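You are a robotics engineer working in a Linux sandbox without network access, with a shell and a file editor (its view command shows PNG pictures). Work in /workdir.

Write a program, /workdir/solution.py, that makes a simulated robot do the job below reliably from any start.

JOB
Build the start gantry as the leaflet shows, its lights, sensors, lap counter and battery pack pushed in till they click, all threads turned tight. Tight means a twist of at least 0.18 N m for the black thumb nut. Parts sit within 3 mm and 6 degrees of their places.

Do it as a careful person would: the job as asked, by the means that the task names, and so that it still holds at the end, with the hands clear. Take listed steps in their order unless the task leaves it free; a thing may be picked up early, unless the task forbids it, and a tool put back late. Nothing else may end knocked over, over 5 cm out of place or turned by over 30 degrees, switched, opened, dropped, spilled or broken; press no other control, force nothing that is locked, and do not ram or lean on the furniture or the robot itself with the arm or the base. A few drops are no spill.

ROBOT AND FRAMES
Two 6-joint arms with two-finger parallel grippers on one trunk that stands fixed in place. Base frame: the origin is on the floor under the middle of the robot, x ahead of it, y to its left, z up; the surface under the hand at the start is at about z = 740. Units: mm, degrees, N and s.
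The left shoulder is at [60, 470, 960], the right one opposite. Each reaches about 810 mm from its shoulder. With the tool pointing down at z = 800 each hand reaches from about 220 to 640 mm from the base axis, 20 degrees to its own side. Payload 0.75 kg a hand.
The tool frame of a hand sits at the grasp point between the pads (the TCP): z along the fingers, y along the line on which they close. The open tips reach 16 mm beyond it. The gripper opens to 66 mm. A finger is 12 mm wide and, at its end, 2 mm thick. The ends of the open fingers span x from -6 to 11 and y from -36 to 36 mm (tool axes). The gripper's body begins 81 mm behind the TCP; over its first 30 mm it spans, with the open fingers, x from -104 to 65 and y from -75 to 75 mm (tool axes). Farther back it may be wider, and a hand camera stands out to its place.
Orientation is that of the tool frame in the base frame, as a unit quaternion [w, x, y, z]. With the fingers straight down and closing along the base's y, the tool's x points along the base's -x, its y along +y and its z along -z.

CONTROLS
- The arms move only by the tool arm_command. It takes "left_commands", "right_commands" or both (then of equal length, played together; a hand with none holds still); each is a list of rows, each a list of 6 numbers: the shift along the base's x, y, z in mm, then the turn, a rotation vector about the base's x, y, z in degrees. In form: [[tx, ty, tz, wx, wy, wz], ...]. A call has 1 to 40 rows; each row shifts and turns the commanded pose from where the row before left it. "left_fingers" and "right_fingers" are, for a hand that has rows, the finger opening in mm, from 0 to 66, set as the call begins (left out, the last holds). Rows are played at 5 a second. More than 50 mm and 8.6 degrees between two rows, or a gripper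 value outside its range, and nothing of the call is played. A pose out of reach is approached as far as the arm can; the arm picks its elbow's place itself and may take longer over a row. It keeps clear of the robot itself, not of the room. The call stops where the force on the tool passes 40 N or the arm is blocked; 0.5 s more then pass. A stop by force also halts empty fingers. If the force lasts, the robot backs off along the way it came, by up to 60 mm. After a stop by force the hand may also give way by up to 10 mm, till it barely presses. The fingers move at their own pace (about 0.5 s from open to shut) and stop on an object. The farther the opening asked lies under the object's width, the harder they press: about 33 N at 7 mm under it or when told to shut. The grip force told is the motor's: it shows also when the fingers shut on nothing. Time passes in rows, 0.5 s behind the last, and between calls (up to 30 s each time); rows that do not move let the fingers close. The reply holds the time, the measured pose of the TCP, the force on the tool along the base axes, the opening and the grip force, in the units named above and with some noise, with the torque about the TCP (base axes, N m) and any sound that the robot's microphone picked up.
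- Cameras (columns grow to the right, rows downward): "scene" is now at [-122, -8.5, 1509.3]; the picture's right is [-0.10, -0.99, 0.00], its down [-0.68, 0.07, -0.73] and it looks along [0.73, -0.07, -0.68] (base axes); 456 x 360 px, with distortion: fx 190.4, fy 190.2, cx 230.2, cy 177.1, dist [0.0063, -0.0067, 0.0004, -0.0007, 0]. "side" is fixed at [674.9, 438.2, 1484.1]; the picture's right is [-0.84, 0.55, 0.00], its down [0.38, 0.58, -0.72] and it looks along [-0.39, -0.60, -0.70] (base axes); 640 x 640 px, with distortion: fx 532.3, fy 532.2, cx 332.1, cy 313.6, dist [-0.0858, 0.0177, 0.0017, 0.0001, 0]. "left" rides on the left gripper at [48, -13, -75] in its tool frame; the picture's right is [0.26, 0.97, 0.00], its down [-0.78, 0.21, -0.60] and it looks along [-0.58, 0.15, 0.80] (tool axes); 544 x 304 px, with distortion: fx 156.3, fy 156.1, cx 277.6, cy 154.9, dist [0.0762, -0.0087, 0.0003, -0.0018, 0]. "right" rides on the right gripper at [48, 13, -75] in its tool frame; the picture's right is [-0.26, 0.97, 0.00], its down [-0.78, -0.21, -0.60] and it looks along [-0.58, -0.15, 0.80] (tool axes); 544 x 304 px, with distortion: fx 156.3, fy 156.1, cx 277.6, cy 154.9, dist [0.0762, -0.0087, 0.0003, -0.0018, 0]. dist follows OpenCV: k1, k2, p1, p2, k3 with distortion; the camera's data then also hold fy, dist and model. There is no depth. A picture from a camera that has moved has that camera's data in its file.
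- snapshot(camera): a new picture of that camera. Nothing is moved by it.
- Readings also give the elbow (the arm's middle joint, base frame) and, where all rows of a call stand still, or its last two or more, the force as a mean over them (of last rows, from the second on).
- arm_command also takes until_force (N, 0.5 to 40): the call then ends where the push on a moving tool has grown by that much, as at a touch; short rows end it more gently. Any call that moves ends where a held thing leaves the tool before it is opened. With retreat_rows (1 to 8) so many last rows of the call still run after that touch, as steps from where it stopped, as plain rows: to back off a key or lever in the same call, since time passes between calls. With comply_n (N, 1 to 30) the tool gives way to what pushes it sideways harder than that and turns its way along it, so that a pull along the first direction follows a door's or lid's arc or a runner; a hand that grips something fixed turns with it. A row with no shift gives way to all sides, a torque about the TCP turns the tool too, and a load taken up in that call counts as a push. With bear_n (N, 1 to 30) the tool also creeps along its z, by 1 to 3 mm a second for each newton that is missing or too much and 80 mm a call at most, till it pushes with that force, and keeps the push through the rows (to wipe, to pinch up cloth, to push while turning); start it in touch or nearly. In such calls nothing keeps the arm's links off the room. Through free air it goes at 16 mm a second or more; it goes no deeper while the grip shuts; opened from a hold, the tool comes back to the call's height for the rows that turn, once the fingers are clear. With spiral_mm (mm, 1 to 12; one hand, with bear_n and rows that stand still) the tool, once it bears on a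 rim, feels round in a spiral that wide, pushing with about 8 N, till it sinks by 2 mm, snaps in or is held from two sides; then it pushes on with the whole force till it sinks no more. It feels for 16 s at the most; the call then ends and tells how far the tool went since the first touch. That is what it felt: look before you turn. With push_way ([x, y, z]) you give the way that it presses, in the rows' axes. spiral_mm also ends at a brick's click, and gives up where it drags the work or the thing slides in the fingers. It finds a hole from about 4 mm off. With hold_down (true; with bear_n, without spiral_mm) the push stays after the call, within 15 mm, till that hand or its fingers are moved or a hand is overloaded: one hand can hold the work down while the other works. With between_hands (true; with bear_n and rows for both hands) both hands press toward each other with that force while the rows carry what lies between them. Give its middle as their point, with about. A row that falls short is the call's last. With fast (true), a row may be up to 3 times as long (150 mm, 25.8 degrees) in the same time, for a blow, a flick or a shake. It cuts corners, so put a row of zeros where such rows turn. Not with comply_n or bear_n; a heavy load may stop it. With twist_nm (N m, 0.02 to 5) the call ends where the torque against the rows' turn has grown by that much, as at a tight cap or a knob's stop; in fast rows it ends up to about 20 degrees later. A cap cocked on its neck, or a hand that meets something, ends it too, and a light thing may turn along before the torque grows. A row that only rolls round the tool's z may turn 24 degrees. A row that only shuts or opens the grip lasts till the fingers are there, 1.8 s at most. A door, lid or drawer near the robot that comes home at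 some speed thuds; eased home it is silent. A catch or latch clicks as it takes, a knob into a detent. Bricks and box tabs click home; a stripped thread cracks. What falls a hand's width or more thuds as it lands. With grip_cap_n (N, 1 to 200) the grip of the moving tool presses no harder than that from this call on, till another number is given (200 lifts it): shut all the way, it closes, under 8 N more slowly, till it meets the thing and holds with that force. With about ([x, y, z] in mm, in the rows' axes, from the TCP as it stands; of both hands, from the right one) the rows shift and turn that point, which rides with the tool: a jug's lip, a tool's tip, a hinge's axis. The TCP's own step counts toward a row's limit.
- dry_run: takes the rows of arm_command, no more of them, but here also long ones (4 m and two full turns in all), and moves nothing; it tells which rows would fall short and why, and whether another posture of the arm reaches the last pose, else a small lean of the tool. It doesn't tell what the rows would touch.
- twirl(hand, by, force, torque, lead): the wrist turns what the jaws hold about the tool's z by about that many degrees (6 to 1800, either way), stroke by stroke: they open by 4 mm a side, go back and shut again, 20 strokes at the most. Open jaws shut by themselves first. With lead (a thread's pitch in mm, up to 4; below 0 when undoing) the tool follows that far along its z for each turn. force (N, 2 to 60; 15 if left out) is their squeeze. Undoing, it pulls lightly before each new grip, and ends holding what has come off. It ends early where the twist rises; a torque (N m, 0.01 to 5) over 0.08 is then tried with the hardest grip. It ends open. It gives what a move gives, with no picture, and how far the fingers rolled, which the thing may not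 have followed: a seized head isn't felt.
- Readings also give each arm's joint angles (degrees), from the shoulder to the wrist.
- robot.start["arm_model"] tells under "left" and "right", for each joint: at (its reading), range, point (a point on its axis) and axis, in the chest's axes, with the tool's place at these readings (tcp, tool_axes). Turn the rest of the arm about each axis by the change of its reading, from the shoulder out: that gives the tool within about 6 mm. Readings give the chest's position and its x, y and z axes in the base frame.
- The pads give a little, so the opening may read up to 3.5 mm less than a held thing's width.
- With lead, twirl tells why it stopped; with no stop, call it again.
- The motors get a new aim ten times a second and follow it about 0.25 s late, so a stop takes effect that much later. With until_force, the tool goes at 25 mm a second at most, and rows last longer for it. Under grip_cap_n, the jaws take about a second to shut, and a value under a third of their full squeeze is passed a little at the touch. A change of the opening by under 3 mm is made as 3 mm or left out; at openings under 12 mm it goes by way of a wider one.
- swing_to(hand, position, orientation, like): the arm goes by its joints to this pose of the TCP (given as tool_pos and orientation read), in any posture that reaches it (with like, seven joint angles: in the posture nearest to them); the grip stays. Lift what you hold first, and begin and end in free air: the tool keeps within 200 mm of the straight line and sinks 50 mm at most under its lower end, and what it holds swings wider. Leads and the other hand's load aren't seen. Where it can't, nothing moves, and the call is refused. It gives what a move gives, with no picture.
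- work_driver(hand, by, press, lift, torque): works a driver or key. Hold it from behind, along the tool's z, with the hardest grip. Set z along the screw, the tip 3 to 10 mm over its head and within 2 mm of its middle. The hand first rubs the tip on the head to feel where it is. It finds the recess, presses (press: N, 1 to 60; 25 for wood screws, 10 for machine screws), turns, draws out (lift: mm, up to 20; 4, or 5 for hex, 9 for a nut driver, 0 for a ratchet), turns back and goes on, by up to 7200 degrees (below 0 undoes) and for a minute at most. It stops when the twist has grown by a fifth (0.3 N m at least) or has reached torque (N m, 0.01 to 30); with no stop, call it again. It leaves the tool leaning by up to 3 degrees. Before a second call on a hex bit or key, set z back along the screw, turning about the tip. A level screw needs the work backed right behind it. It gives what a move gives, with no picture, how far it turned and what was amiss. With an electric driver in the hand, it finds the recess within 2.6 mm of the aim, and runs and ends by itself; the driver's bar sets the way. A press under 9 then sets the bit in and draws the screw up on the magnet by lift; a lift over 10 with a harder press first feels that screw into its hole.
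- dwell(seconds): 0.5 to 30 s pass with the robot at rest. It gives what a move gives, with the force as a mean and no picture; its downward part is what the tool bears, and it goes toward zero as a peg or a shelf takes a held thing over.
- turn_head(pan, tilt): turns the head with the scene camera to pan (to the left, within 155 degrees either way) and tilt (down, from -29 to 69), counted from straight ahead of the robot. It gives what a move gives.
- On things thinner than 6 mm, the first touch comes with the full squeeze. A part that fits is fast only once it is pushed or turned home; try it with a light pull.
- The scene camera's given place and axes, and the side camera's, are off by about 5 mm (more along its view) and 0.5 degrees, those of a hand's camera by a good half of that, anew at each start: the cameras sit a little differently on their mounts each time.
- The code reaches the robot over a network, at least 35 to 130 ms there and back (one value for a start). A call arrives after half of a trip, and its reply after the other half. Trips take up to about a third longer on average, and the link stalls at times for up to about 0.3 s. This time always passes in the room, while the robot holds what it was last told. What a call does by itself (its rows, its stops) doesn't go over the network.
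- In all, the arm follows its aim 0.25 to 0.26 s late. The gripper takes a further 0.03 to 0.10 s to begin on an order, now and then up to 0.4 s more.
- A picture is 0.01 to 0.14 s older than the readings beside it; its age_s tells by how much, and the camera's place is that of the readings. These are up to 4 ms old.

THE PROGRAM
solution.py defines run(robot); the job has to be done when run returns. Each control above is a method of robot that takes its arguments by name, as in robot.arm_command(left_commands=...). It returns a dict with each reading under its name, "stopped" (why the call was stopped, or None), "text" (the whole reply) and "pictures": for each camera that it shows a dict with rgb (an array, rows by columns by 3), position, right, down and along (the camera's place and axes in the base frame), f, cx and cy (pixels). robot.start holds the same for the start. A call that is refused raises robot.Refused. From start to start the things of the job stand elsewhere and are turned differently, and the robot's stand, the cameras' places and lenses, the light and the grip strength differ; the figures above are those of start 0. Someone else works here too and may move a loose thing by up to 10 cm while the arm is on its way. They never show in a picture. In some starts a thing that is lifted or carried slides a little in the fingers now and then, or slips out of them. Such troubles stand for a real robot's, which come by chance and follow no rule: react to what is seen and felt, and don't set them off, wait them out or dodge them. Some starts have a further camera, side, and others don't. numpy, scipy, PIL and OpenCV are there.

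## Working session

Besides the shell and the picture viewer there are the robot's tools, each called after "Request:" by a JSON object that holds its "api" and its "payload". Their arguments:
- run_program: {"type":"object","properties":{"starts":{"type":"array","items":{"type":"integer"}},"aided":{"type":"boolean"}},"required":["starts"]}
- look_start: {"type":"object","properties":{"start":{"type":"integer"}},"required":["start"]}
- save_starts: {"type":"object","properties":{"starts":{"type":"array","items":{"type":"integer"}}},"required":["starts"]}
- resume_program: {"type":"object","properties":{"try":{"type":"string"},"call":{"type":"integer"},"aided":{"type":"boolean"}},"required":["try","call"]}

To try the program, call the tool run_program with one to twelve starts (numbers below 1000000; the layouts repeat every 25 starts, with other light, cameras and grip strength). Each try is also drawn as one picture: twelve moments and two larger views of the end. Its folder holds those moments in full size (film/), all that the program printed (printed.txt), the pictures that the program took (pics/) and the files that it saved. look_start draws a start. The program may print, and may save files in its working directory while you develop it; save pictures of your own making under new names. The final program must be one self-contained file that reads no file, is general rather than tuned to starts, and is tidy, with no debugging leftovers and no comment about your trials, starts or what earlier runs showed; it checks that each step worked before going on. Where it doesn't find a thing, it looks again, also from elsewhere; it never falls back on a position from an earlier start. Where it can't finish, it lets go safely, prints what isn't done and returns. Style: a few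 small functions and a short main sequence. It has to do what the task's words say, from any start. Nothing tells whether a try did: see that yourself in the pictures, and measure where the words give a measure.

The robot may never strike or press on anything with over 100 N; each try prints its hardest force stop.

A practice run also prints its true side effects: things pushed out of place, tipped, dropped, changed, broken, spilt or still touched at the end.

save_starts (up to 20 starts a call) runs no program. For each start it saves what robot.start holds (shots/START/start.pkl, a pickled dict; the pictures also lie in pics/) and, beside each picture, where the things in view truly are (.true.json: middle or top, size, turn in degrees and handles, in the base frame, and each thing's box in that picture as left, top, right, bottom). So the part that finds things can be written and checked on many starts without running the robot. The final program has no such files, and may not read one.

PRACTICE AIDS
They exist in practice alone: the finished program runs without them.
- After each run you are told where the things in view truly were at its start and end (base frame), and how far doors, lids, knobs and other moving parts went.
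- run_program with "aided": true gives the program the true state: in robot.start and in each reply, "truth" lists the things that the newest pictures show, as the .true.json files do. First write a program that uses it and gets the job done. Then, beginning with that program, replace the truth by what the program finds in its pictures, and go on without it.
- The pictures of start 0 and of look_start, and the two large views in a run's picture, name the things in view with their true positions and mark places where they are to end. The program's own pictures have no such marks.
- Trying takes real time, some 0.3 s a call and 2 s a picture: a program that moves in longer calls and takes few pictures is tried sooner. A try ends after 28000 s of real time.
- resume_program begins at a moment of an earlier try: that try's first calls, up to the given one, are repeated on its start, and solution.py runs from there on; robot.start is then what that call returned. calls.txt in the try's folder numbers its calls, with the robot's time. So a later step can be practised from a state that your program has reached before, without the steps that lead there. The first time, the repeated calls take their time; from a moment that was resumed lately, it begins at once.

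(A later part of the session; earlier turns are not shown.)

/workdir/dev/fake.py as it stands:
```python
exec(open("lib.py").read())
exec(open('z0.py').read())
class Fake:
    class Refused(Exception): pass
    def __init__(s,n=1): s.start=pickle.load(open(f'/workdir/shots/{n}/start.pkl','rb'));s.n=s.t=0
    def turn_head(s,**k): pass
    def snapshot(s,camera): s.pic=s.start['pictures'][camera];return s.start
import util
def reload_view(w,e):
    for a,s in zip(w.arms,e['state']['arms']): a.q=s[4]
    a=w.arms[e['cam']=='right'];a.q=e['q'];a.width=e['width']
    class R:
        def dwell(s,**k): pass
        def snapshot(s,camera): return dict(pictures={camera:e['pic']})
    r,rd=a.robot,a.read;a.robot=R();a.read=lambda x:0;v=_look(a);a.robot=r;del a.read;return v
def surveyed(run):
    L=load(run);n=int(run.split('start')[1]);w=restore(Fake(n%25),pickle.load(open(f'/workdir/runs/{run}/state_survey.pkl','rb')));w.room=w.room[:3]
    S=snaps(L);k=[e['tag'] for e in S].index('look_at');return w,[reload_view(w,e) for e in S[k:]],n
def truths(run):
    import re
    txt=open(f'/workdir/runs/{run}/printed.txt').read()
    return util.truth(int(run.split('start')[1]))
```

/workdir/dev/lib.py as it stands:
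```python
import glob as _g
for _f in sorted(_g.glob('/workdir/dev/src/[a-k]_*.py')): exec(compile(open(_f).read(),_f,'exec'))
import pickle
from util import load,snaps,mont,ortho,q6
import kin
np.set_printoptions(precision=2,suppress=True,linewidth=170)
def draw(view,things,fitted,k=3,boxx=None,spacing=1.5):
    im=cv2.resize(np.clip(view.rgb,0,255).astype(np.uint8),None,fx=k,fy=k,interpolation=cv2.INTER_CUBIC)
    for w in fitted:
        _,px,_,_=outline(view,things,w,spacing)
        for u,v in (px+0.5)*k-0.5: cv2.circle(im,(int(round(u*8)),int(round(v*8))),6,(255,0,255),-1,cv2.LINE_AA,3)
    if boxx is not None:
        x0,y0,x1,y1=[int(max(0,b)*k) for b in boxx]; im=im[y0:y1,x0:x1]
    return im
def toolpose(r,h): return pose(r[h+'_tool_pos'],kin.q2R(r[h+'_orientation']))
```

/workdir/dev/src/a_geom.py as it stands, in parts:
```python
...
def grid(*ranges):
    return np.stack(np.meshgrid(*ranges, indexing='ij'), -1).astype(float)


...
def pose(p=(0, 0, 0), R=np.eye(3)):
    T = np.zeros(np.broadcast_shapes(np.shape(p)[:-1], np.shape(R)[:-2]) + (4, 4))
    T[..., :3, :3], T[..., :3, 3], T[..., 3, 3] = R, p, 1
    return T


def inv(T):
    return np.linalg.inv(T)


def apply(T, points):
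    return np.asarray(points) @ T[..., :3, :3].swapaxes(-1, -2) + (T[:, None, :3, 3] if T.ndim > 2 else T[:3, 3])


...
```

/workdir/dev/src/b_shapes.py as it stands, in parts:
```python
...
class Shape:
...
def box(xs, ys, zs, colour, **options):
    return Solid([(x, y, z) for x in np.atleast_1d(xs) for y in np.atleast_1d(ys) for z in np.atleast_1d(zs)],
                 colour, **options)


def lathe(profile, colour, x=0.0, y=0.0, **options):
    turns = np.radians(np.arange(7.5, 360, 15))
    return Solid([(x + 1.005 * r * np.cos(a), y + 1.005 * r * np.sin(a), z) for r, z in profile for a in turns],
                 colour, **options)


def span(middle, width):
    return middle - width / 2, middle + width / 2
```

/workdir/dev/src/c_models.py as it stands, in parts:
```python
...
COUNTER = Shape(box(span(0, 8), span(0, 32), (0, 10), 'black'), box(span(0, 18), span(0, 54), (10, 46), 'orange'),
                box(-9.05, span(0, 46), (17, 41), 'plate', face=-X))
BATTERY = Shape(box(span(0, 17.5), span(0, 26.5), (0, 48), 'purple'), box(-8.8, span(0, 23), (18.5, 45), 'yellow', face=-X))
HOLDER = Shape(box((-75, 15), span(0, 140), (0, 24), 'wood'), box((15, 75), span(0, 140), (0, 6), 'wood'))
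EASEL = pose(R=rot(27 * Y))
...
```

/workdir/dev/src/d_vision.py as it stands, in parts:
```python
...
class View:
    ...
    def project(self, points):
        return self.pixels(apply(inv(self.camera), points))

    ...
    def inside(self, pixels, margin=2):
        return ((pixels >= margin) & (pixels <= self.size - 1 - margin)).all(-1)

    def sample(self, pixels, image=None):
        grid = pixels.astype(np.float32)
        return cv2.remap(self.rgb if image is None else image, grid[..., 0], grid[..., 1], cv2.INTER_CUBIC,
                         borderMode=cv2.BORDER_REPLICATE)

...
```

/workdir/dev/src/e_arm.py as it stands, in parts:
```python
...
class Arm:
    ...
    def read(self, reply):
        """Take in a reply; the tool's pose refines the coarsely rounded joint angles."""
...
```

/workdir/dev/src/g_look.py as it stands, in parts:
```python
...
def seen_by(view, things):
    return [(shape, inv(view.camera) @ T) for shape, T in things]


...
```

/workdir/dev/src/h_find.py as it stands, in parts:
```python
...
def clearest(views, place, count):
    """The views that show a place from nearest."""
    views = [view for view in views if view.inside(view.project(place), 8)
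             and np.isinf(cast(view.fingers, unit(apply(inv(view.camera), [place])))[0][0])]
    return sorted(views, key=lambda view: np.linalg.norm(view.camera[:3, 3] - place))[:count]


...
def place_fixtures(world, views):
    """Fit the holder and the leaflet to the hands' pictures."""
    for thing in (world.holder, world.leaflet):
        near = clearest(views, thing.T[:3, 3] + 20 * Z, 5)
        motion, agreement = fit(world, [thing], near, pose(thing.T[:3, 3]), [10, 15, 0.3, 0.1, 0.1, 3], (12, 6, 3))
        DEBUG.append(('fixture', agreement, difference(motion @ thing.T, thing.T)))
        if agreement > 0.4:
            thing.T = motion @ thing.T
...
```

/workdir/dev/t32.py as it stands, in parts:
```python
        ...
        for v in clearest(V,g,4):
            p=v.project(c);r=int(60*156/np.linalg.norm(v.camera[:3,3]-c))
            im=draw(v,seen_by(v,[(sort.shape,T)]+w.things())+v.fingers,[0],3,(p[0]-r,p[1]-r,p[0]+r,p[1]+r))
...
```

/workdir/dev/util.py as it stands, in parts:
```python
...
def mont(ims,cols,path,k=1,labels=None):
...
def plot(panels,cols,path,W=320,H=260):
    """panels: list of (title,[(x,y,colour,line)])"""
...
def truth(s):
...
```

View /workdir/v/a.png

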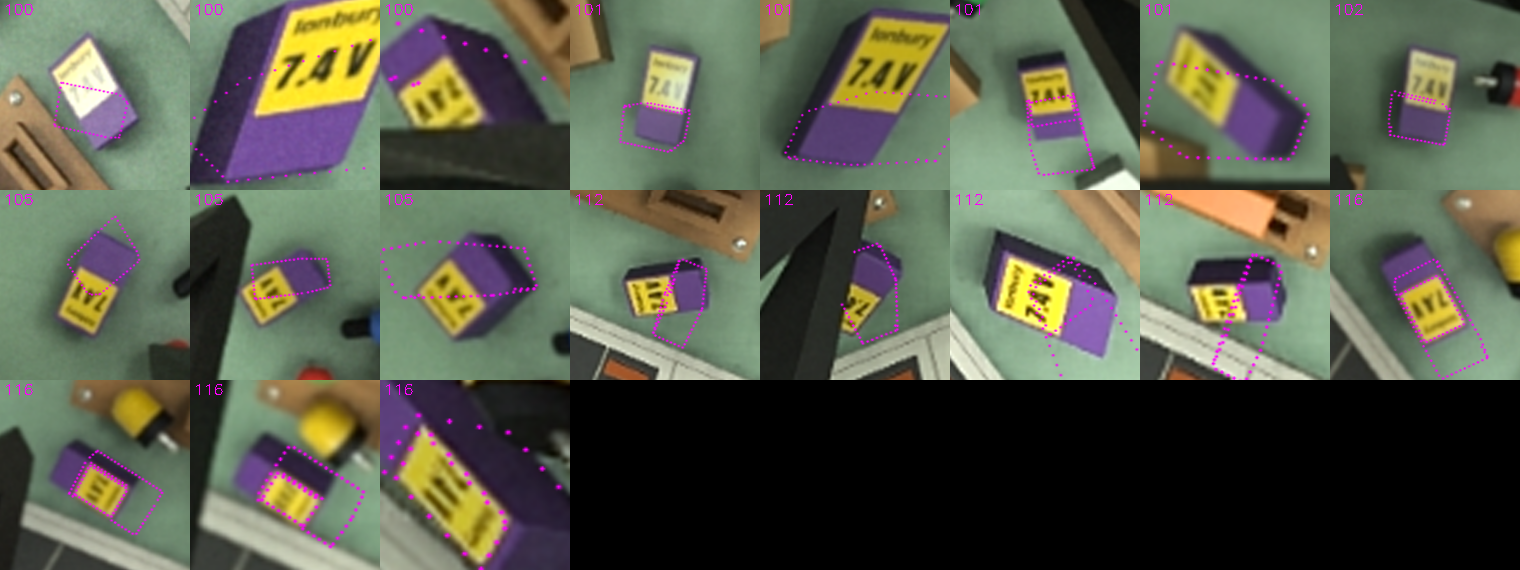

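```bash
cd /workdir/dev; sed -i 's/r=int(60\*156/r=int((75 if sn=="post" else 60)*156/' t32.py; python t32.py "gantry post" "post" 100 102 107 111; cp ../v/a.png ../v/b.png; python t32.py "lap counter" "lap counter" 100 101 102 105 109 112
```

```text
100 [405.39   8.53 793.  ] -108.0 0 [[-85.0, -118.0, -41.0], [-77.0, -174.0, -24.0], [-81.0, -78.0, -34.0], [-65.0, 2.0, -41.0], [-65.0, -106.0, -12.0]]
   0.15 [-29.94  -3.88 -42.5 ] [[0.0, -0.1, -1.0], [0.0, 1.0, -0.1], [1.0, -0.0, 0.0]]
100 [496.05 135.36 793.  ] -100.0 0 [[-176.0, -244.0, -41.0], [-168.0, -300.0, -24.0], [-172.0, -204.0, -34.0], [-156.0, -124.0, -41.0], [-156.0, -232.0, -12.0]]
   0.15 [-120.61 -130.71  -42.5 ] [[0.0, -0.1, -1.0], [0.0, 1.0, -0.1], [1.0, -0.0, 0.0]]
102 [393.1  142.01 793.  ] -77.0 0 [[-62.0, -189.0, -41.0], [-66.0, -369.0, -34.0], [-66.0, -345.0, -12.0], [-62.0, -153.0, -41.0], [-66.0, -57.0, -41.0]]
   0.26 [-40.03 -57.93 -42.87] [[0.1, -0.6, -0.8], [0.0, 0.8, -0.6], [1.0, 0.0, 0.0]]
102 [346.67 241.36 793.  ] -63.0 0 [[-16.0, -288.0, -41.0], [-20.0, -468.0, -34.0], [-20.0, -444.0, -12.0], [-16.0, -252.0, -41.0], [-20.0, -156.0, -41.0]]
   0.26 [   6.4  -157.28  -42.87] [[0.1, -0.6, -0.8], [0.0, 0.8, -0.6], [1.0, 0.0, 0.0]]
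107 [496.19  87.98 793.  ] -96.0 0 [[8.0, -182.0, -41.0], [48.0, -182.0, 29.0], [180.0, 58.0, -34.0], [72.0, -190.0, -41.0], [180.0, 6.0, -34.0]]
   -0.02 [214.18 -27.05 -42.33] [[-0.0, 0.7, -0.7], [0.0, 0.7, 0.7], [1.0, 0.0, -0.0]]
107 [415.32 271.6  793.  ] -57.0 0 [[89.0, -366.0, -41.0], [129.0, -366.0, 29.0], [261.0, -126.0, -34.0], [153.0, -374.0, -41.0], [261.0, -178.0, -34.0]]
   -0.06 [287.09 -94.1  -42.1 ] [[-0.0, -0.9, -0.5], [0.0, 0.5, -0.9], [1.0, -0.0, 0.0]]
111 [312.5   92.99 793.  ] -117.0 0 [[26.0, -114.0, -41.0], [242.0, -622.0, -41.0], [238.0, -534.0, -41.0], [-54.0, -358.0, -24.0], [-38.0, -318.0, -41.0]]
   0.13 [ -14.71 -131.37  -41.78] [[-0.0, 0.4, 0.9], [-0.0, -0.9, 0.4], [1.0, -0.0, 0.0]]
111 [313.88 194.03 793.  ] -57.0 0 [[25.0, -215.0, -41.0], [241.0, -723.0, -41.0], [237.0, -635.0, -41.0], [-55.0, -459.0, -24.0], [-39.0, -419.0, -41.0]]
   0.13 [ -16.1  -232.4   -41.78] [[-0.0, 0.4, 0.9], [-0.0, -0.9, 0.4], [1.0, -0.0, 0.0]]
100 [ 456.94 -486.18  749.  ] 10.0 90 [[-13.0, -19.0, 3.0], [-9.0, 5.0, 20.0], [11.0, -15.0, 3.0], [15.0, 9.0, 20.0]]
   0.18 [ 4.77  1.58 -3.92] [[-0.5, -0.8, -0.2], [0.8, -0.5, -0.3], [0.1, -0.3, 0.9]]
101 [ 422.37 -320.25  769.  ] -90.0 0 [[5.0, -18.0, 12.0], [5.0, 14.0, 12.0], [117.0, 2.0, 0.0], [45.0, 6.0, -17.0]]
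   0.44 [ 6.27 -0.03 -2.95] [[-1.0, -0.0, -0.3], [0.0, -1.0, 0.0], [-0.3, -0.0, 1.0]]
102 [ 286.52 -445.58  763.  ] 94.0 0 [[-4.0, 15.0, 18.0], [0.0, -17.0, 18.0], [260.0, 243.0, 6.0], [-8.0, 39.0, 18.0]]
   0.52 [-0.66 -0.03 -0.77] [[1.0, -0.1, -0.0], [0.1, 1.0, -0.0], [0.0, 0.0, 1.0]]
105 [ 429.56 -310.4   769.  ] -90.0 0 [[6.0, 14.0, 12.0], [6.0, -14.0, 12.0], [118.0, -6.0, 0.0], [26.0, -2.0, 0.0]]
   0.51 [ 3.03 -0.21 -1.04] [[-1.0, -0.0, -0.2], [0.0, -1.0, -0.0], [-0.2, -0.0, 1.0]]
109 [ 232.88 -259.02  749.  ] 91.0 90 [[13.0, -20.0, 3.0], [293.0, -108.0, 20.0], [13.0, 4.0, 20.0], [5.0, 56.0, 32.0]]
   0.18 [ 9.9  -8.99 18.  ] [[-1.0, -0.0, 0.0], [0.0, -0.0, 1.0], [-0.0, 1.0, 0.0]]
112 [ 403.9 -340.3  766. ] -90.0 24 [[-5.0, -20.0, 3.0], [-5.0, 4.0, 3.0], [139.0, 24.0, 3.0], [11.0, 20.0, -14.0]]
   0.3 [0.73 0.72 0.25] [[0.9, 0.0, -0.4], [-0.0, 1.0, 0.0], [0.4, -0.0, 0.9]]
```

View /workdir/v/b.png

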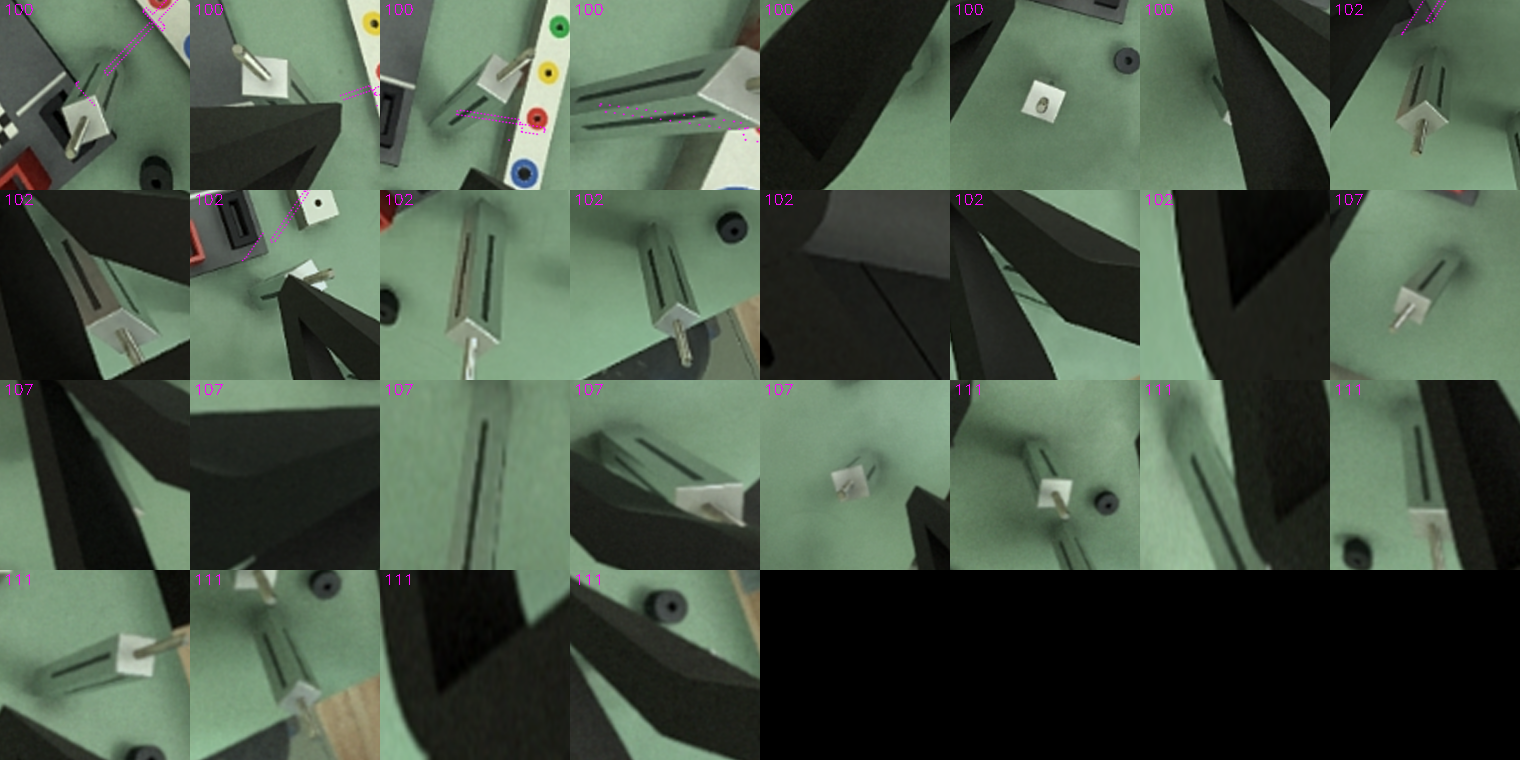

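View /workdir/v/a.png

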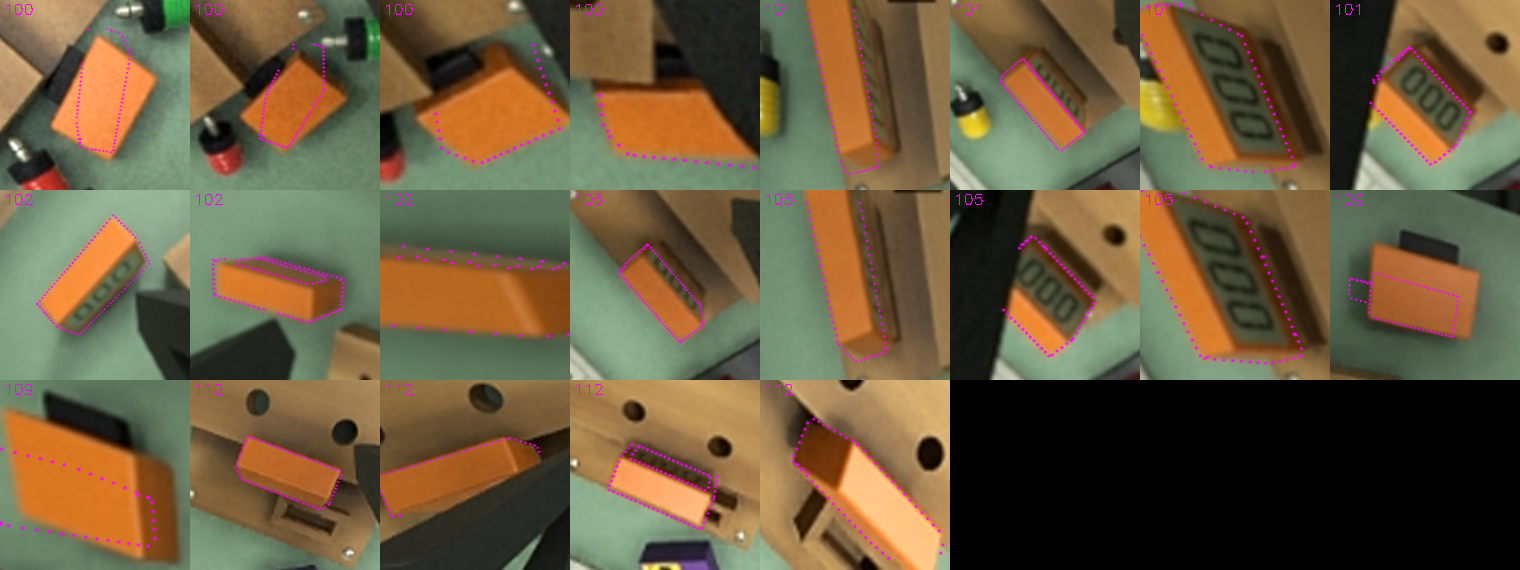

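```bash
cd /workdir/dev; cat > t33.py <<'E'
exec(open("fake.py").read())
import sys
ims=[];lab=[]
for run in sys.argv[1:]:
    w,V,n=surveyed('019_start'+run);place_fixtures(w,V)
    print([t for t in util.truth(n) if 'holder' in t['name'] or 'stand' in t['name'] or 'tray' in t['name']][:1])
    for v in clearest(V,w.holder.T[:3,3],4):
        p=v.project(w.holder.T[:3,3]);r=int(120*156/np.linalg.norm(v.camera[:3,3]-w.holder.T[:3,3]))
        im=draw(v,seen_by(v,[(HOLDER,w.holder.T)])+v.fingers,[0],3,(p[0]-r,p[1]-r,p[0]+r,p[1]+r),3)
        if im.size: ims.append(cv2.resize(im,None,fx=390/max(im.shape),fy=390/max(im.shape)));lab.append(run)
mont(ims,4,'../v/a.png',labels=lab)
E
python t33.py 109 111 100
```

```text
[]
[]
[]
```

View /workdir/v/a.png

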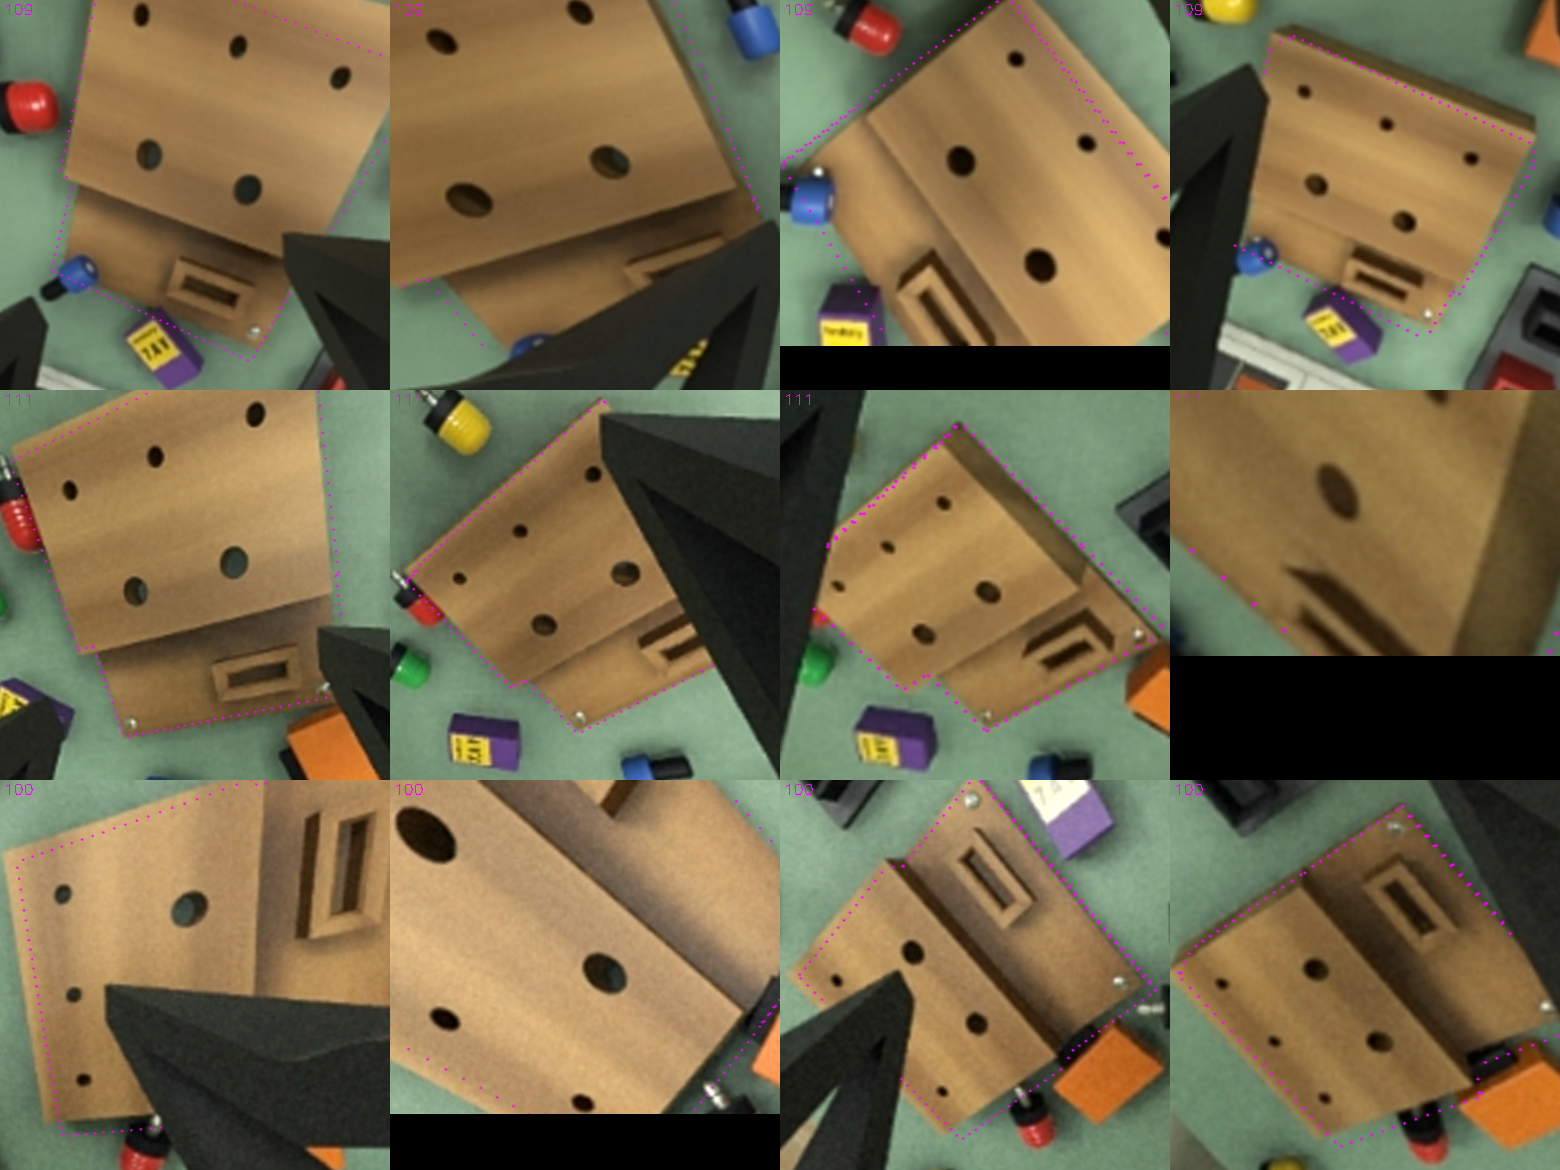

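```bash
cd /workdir/dev; cat > t34.py <<'E'
exec(open("fake.py").read())
import sys
ims=[];lab=[]
for run in sys.argv[1:]:
    w,V,n=surveyed('019_start'+run);place_fixtures(w,V)
    vs=clearest(V,w.holder.T[:3,3],7)
    def stack(z,xs=np.arange(95,-95,-0.5),ys=np.arange(90,-90,-0.5)):
        P=apply(w.holder.T,grid(xs,ys,z)[:,:,0].reshape(-1,3)).reshape(len(xs),len(ys),3);S=[]
        for v in vs:
            px=v.project(P);im=v.sample(px).copy();bad=~v.inside(px)|(v.sample(px,np.float32(np.abs(v.evidence).sum(0)))<5);im[bad]=np.nan;S.append(im)
        return np.array(S)
    def cost(z,xs,ys):
        S=np.log(stack(z,xs,ys).sum(-1)+20);S-=np.nanmedian(S,axis=(1,2),keepdims=True);return np.nanmean(np.abs(S-np.nanmedian(S,0)))
    import warnings;warnings.simplefilter('ignore')
    print(run,'top',[(z,round(1000*float(cost(z,np.arange(0,-70,-1.),np.arange(60,-60,-1.))))) for z in range(18,34,2)])
    print(run,'frame',[(z,round(1000*float(cost(z,np.arange(65,30,-1.),np.arange(55,-10,-1.))))) for z in range(2,22,2)])
    for z in (26,14,5):
        im=np.nan_to_num(np.nanmedian(stack(z),0)).clip(0,255).astype(np.uint8)
        for k in range(-80,81,10):
            im[int((95-k)*2),:8+8*(k%50==0)]=255;im[:8+8*(k%50==0),int((90-k)*2)]=255
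        ims.append(im);lab.append(f'{run} z{z}')
mont(ims,3,'../v/a.png',labels=lab,k=1.4)
E
python t34.py 111 107
```

```text
111 top [(18, 68), (20, 62), (22, 56), (24, 52), (26, 56), (28, 65), (30, 73), (32, 82)]
111 frame [(2, 235), (4, 232), (6, 225), (8, 217), (10, 206), (12, 192), (14, 173), (16, 152), (18, 138), (20, 139)]
107 top [(18, 88), (20, 79), (22, 72), (24, 69), (26, 76), (28, 87), (30, 96), (32, 105)]
107 frame [(2, 236), (4, 223), (6, 204), (8, 189), (10, 175), (12, 163), (14, 159), (16, 160), (18, 166), (20, 180)]
```

View /workdir/v/a.png

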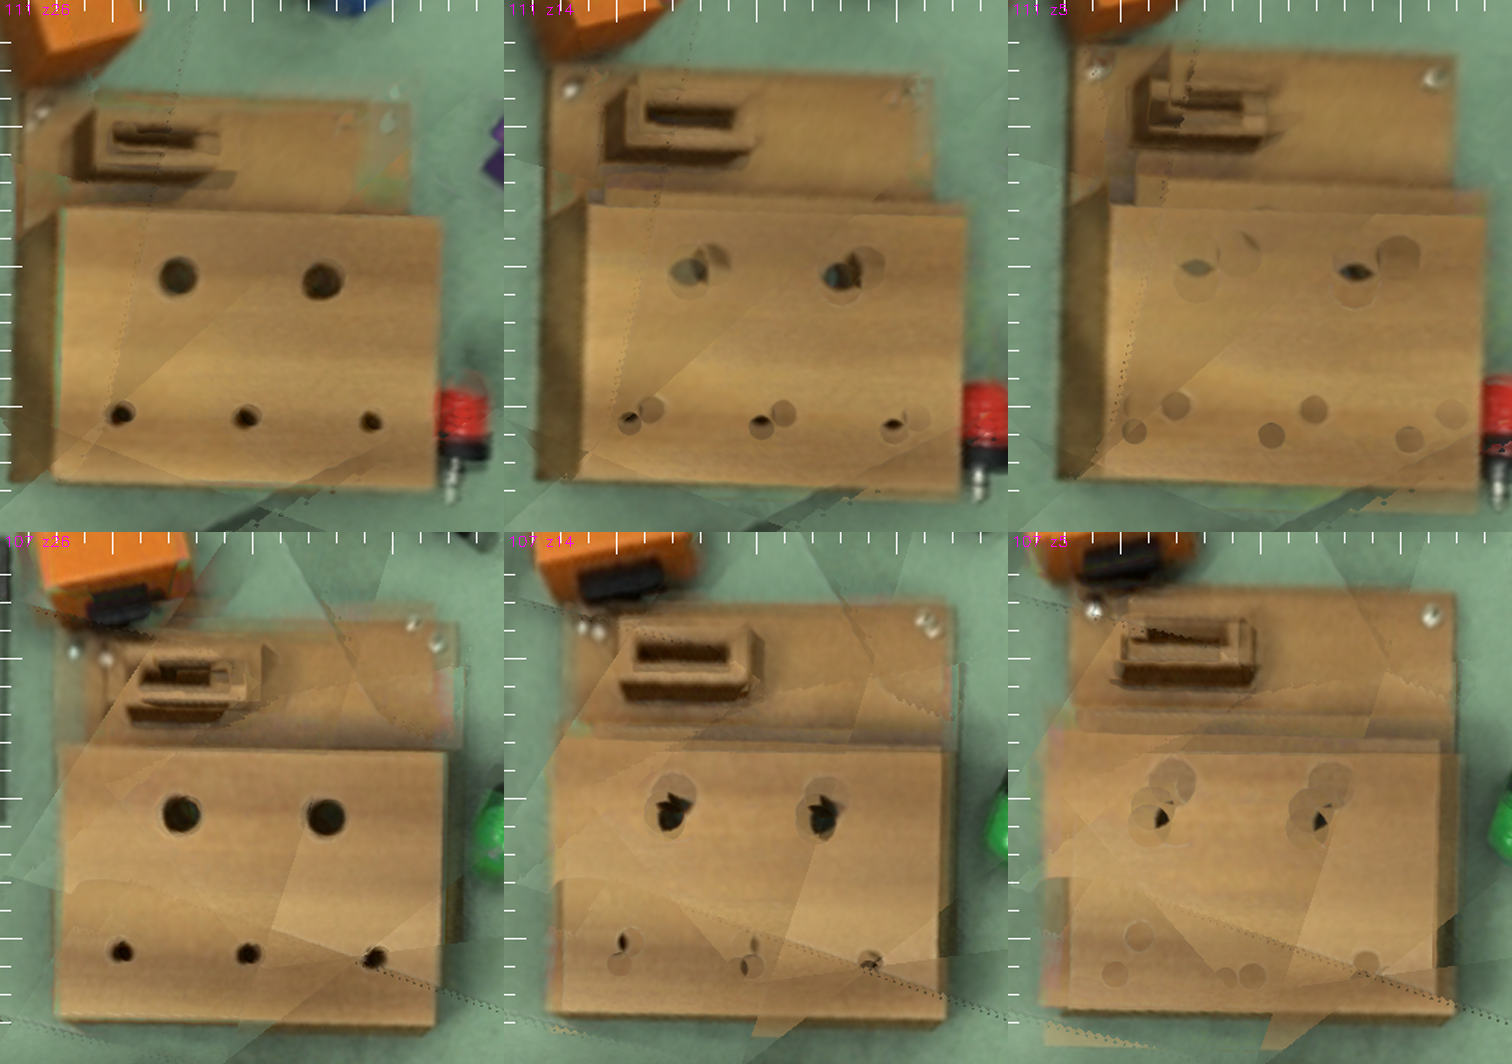

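```bash
cd /workdir/dev; python - <<'E'
import re
p='src/c_models.py';s=open(p).read()
s=s.replace("""HOLDER = Shape(box((-75, 15), span(0, 140), (0, 24), 'wood'), box((15, 75), span(0, 140), (0, 6), 'wood'))""",
"""HOLDER = Shape(box((-78, 21), span(0, 138), (0, 24), 'wood'), box((21, 77), span(0, 138), (0, 4), 'wood'),
               box(span(54, 20), span(25, 46), (4, 16), 'wood'), box(span(54, 9), span(25, 34), 16.05, 'pit', face=Z),
               *[lathe([(4.2, 24.05)], 'pit', -54, y, face=Z) for y in (-45.5, 0, 45.5)],
               *[lathe([(6.7, 24.05)], 'pit', -4, y, face=Z) for y in (-26, 26)])""")
s=s.replace("box(-9.05, span(0, 46), (17, 41), 'plate', face=-X))","box(-9.05, span(0, 46), (17, 41), 'mirror', face=-X))")
open(p,'w').write(s)
E
cat > t35.py <<'E'
exec(open("fake.py").read())
import sys
P=[]
for run in sys.argv[1:]:
    w,V,n=surveyed('019_start'+run);DEBUG.clear();place_fixtures(w,V);print(run,DEBUG[0][1:])
    tr=util.truth(n);b=[x for x in tr if x['name']=='start line base'][0]['centre'];M=w.base.T@inv(pose([b[0],b[1],740]))
    c=apply(M,np.array([x for x in tr if x['name']=='lap counter'][0]['centre'],float));t=[x for x in tr if x['name']=='lap counter'][0]
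    S=[]
    rng=np.random.default_rng(0)
    for col,pts in(((255,0,0),c+[0,0,t['foot_top_z'][1]-c[2]-1]+rng.uniform(-1,1,(30,3))*[4,4,0]),((0,0,255),apply(w.holder.T,rng.uniform([-42,-60,24],[-16,60,24],(30,3))))):
        H=[]
        for v in clearest(V,pts[0],6):
            px=v.project(pts);ok=v.inside(px)
            if ok.any(): H.append(cv2.cvtColor(v.sample(px[ok][None],cv2.GaussianBlur(v.rgb,(0,0),.6)),cv2.COLOR_RGB2HSV)[0])
        H=np.vstack(H);H=H[(H[:,0]<50)&(H[:,1]>.25)];S.append((H[:,0],H[:,1],col,0))
    S.append((np.array([10,50]),np.array([.25,1]),(0,0,0),0));P.append((run,S))
util.plot(P,4,'../v/a.png')
E
python t35.py 100 101 102 103 104 105 107 109 111 112 113 116
```

```text
100 (np.float64(0.5475247524752476), array([-3.26,  5.48, -0.04,  0.04, -0.18, -1.35]))
101 (np.float64(0.444), array([-8.36, -0.29, -0.2 , -0.06, -0.01,  0.51]))
102 (np.float64(0.521680216802168), array([ 0.41,  1.33, -0.  ,  0.04, -0.09,  3.36]))
103 (np.float64(0.4905008635578584), array([ 0.26, -4.  ,  0.06, -0.03, -0.04,  3.03]))
104 (np.float64(0.6379310344827587), array([ 4.31,  6.53, -0.54, -0.01, -0.14, -2.39]))
105 (np.float64(0.49556400506970844), array([-4.13,  1.64,  0.21, -0.07, -0.09,  3.78]))
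107 (np.float64(0.5671641791044777), array([-3.31, -1.67, -0.17, -0.  , -0.02, -0.8 ]))
109 (np.float64(0.4812646370023419), array([-8.07,  0.34,  0.01,  0.05,  0.04,  3.47]))
111 (np.float64(0.553623188405797), array([-0.38, -0.23, -0.15,  0.03, -0.03, -1.22]))
112 (np.float64(0.5775577557755776), array([ 0.28,  7.12,  0.11,  0.06, -0.11, -1.38]))
113 (np.float64(0.5090497737556562), array([ 0.36, -0.28, -0.13, -0.  , -0.04,  1.82]))
116 (np.float64(0.469678953626635), array([-0.08,  1.82, -1.13, -0.03,  0.  ,  2.85]))
```

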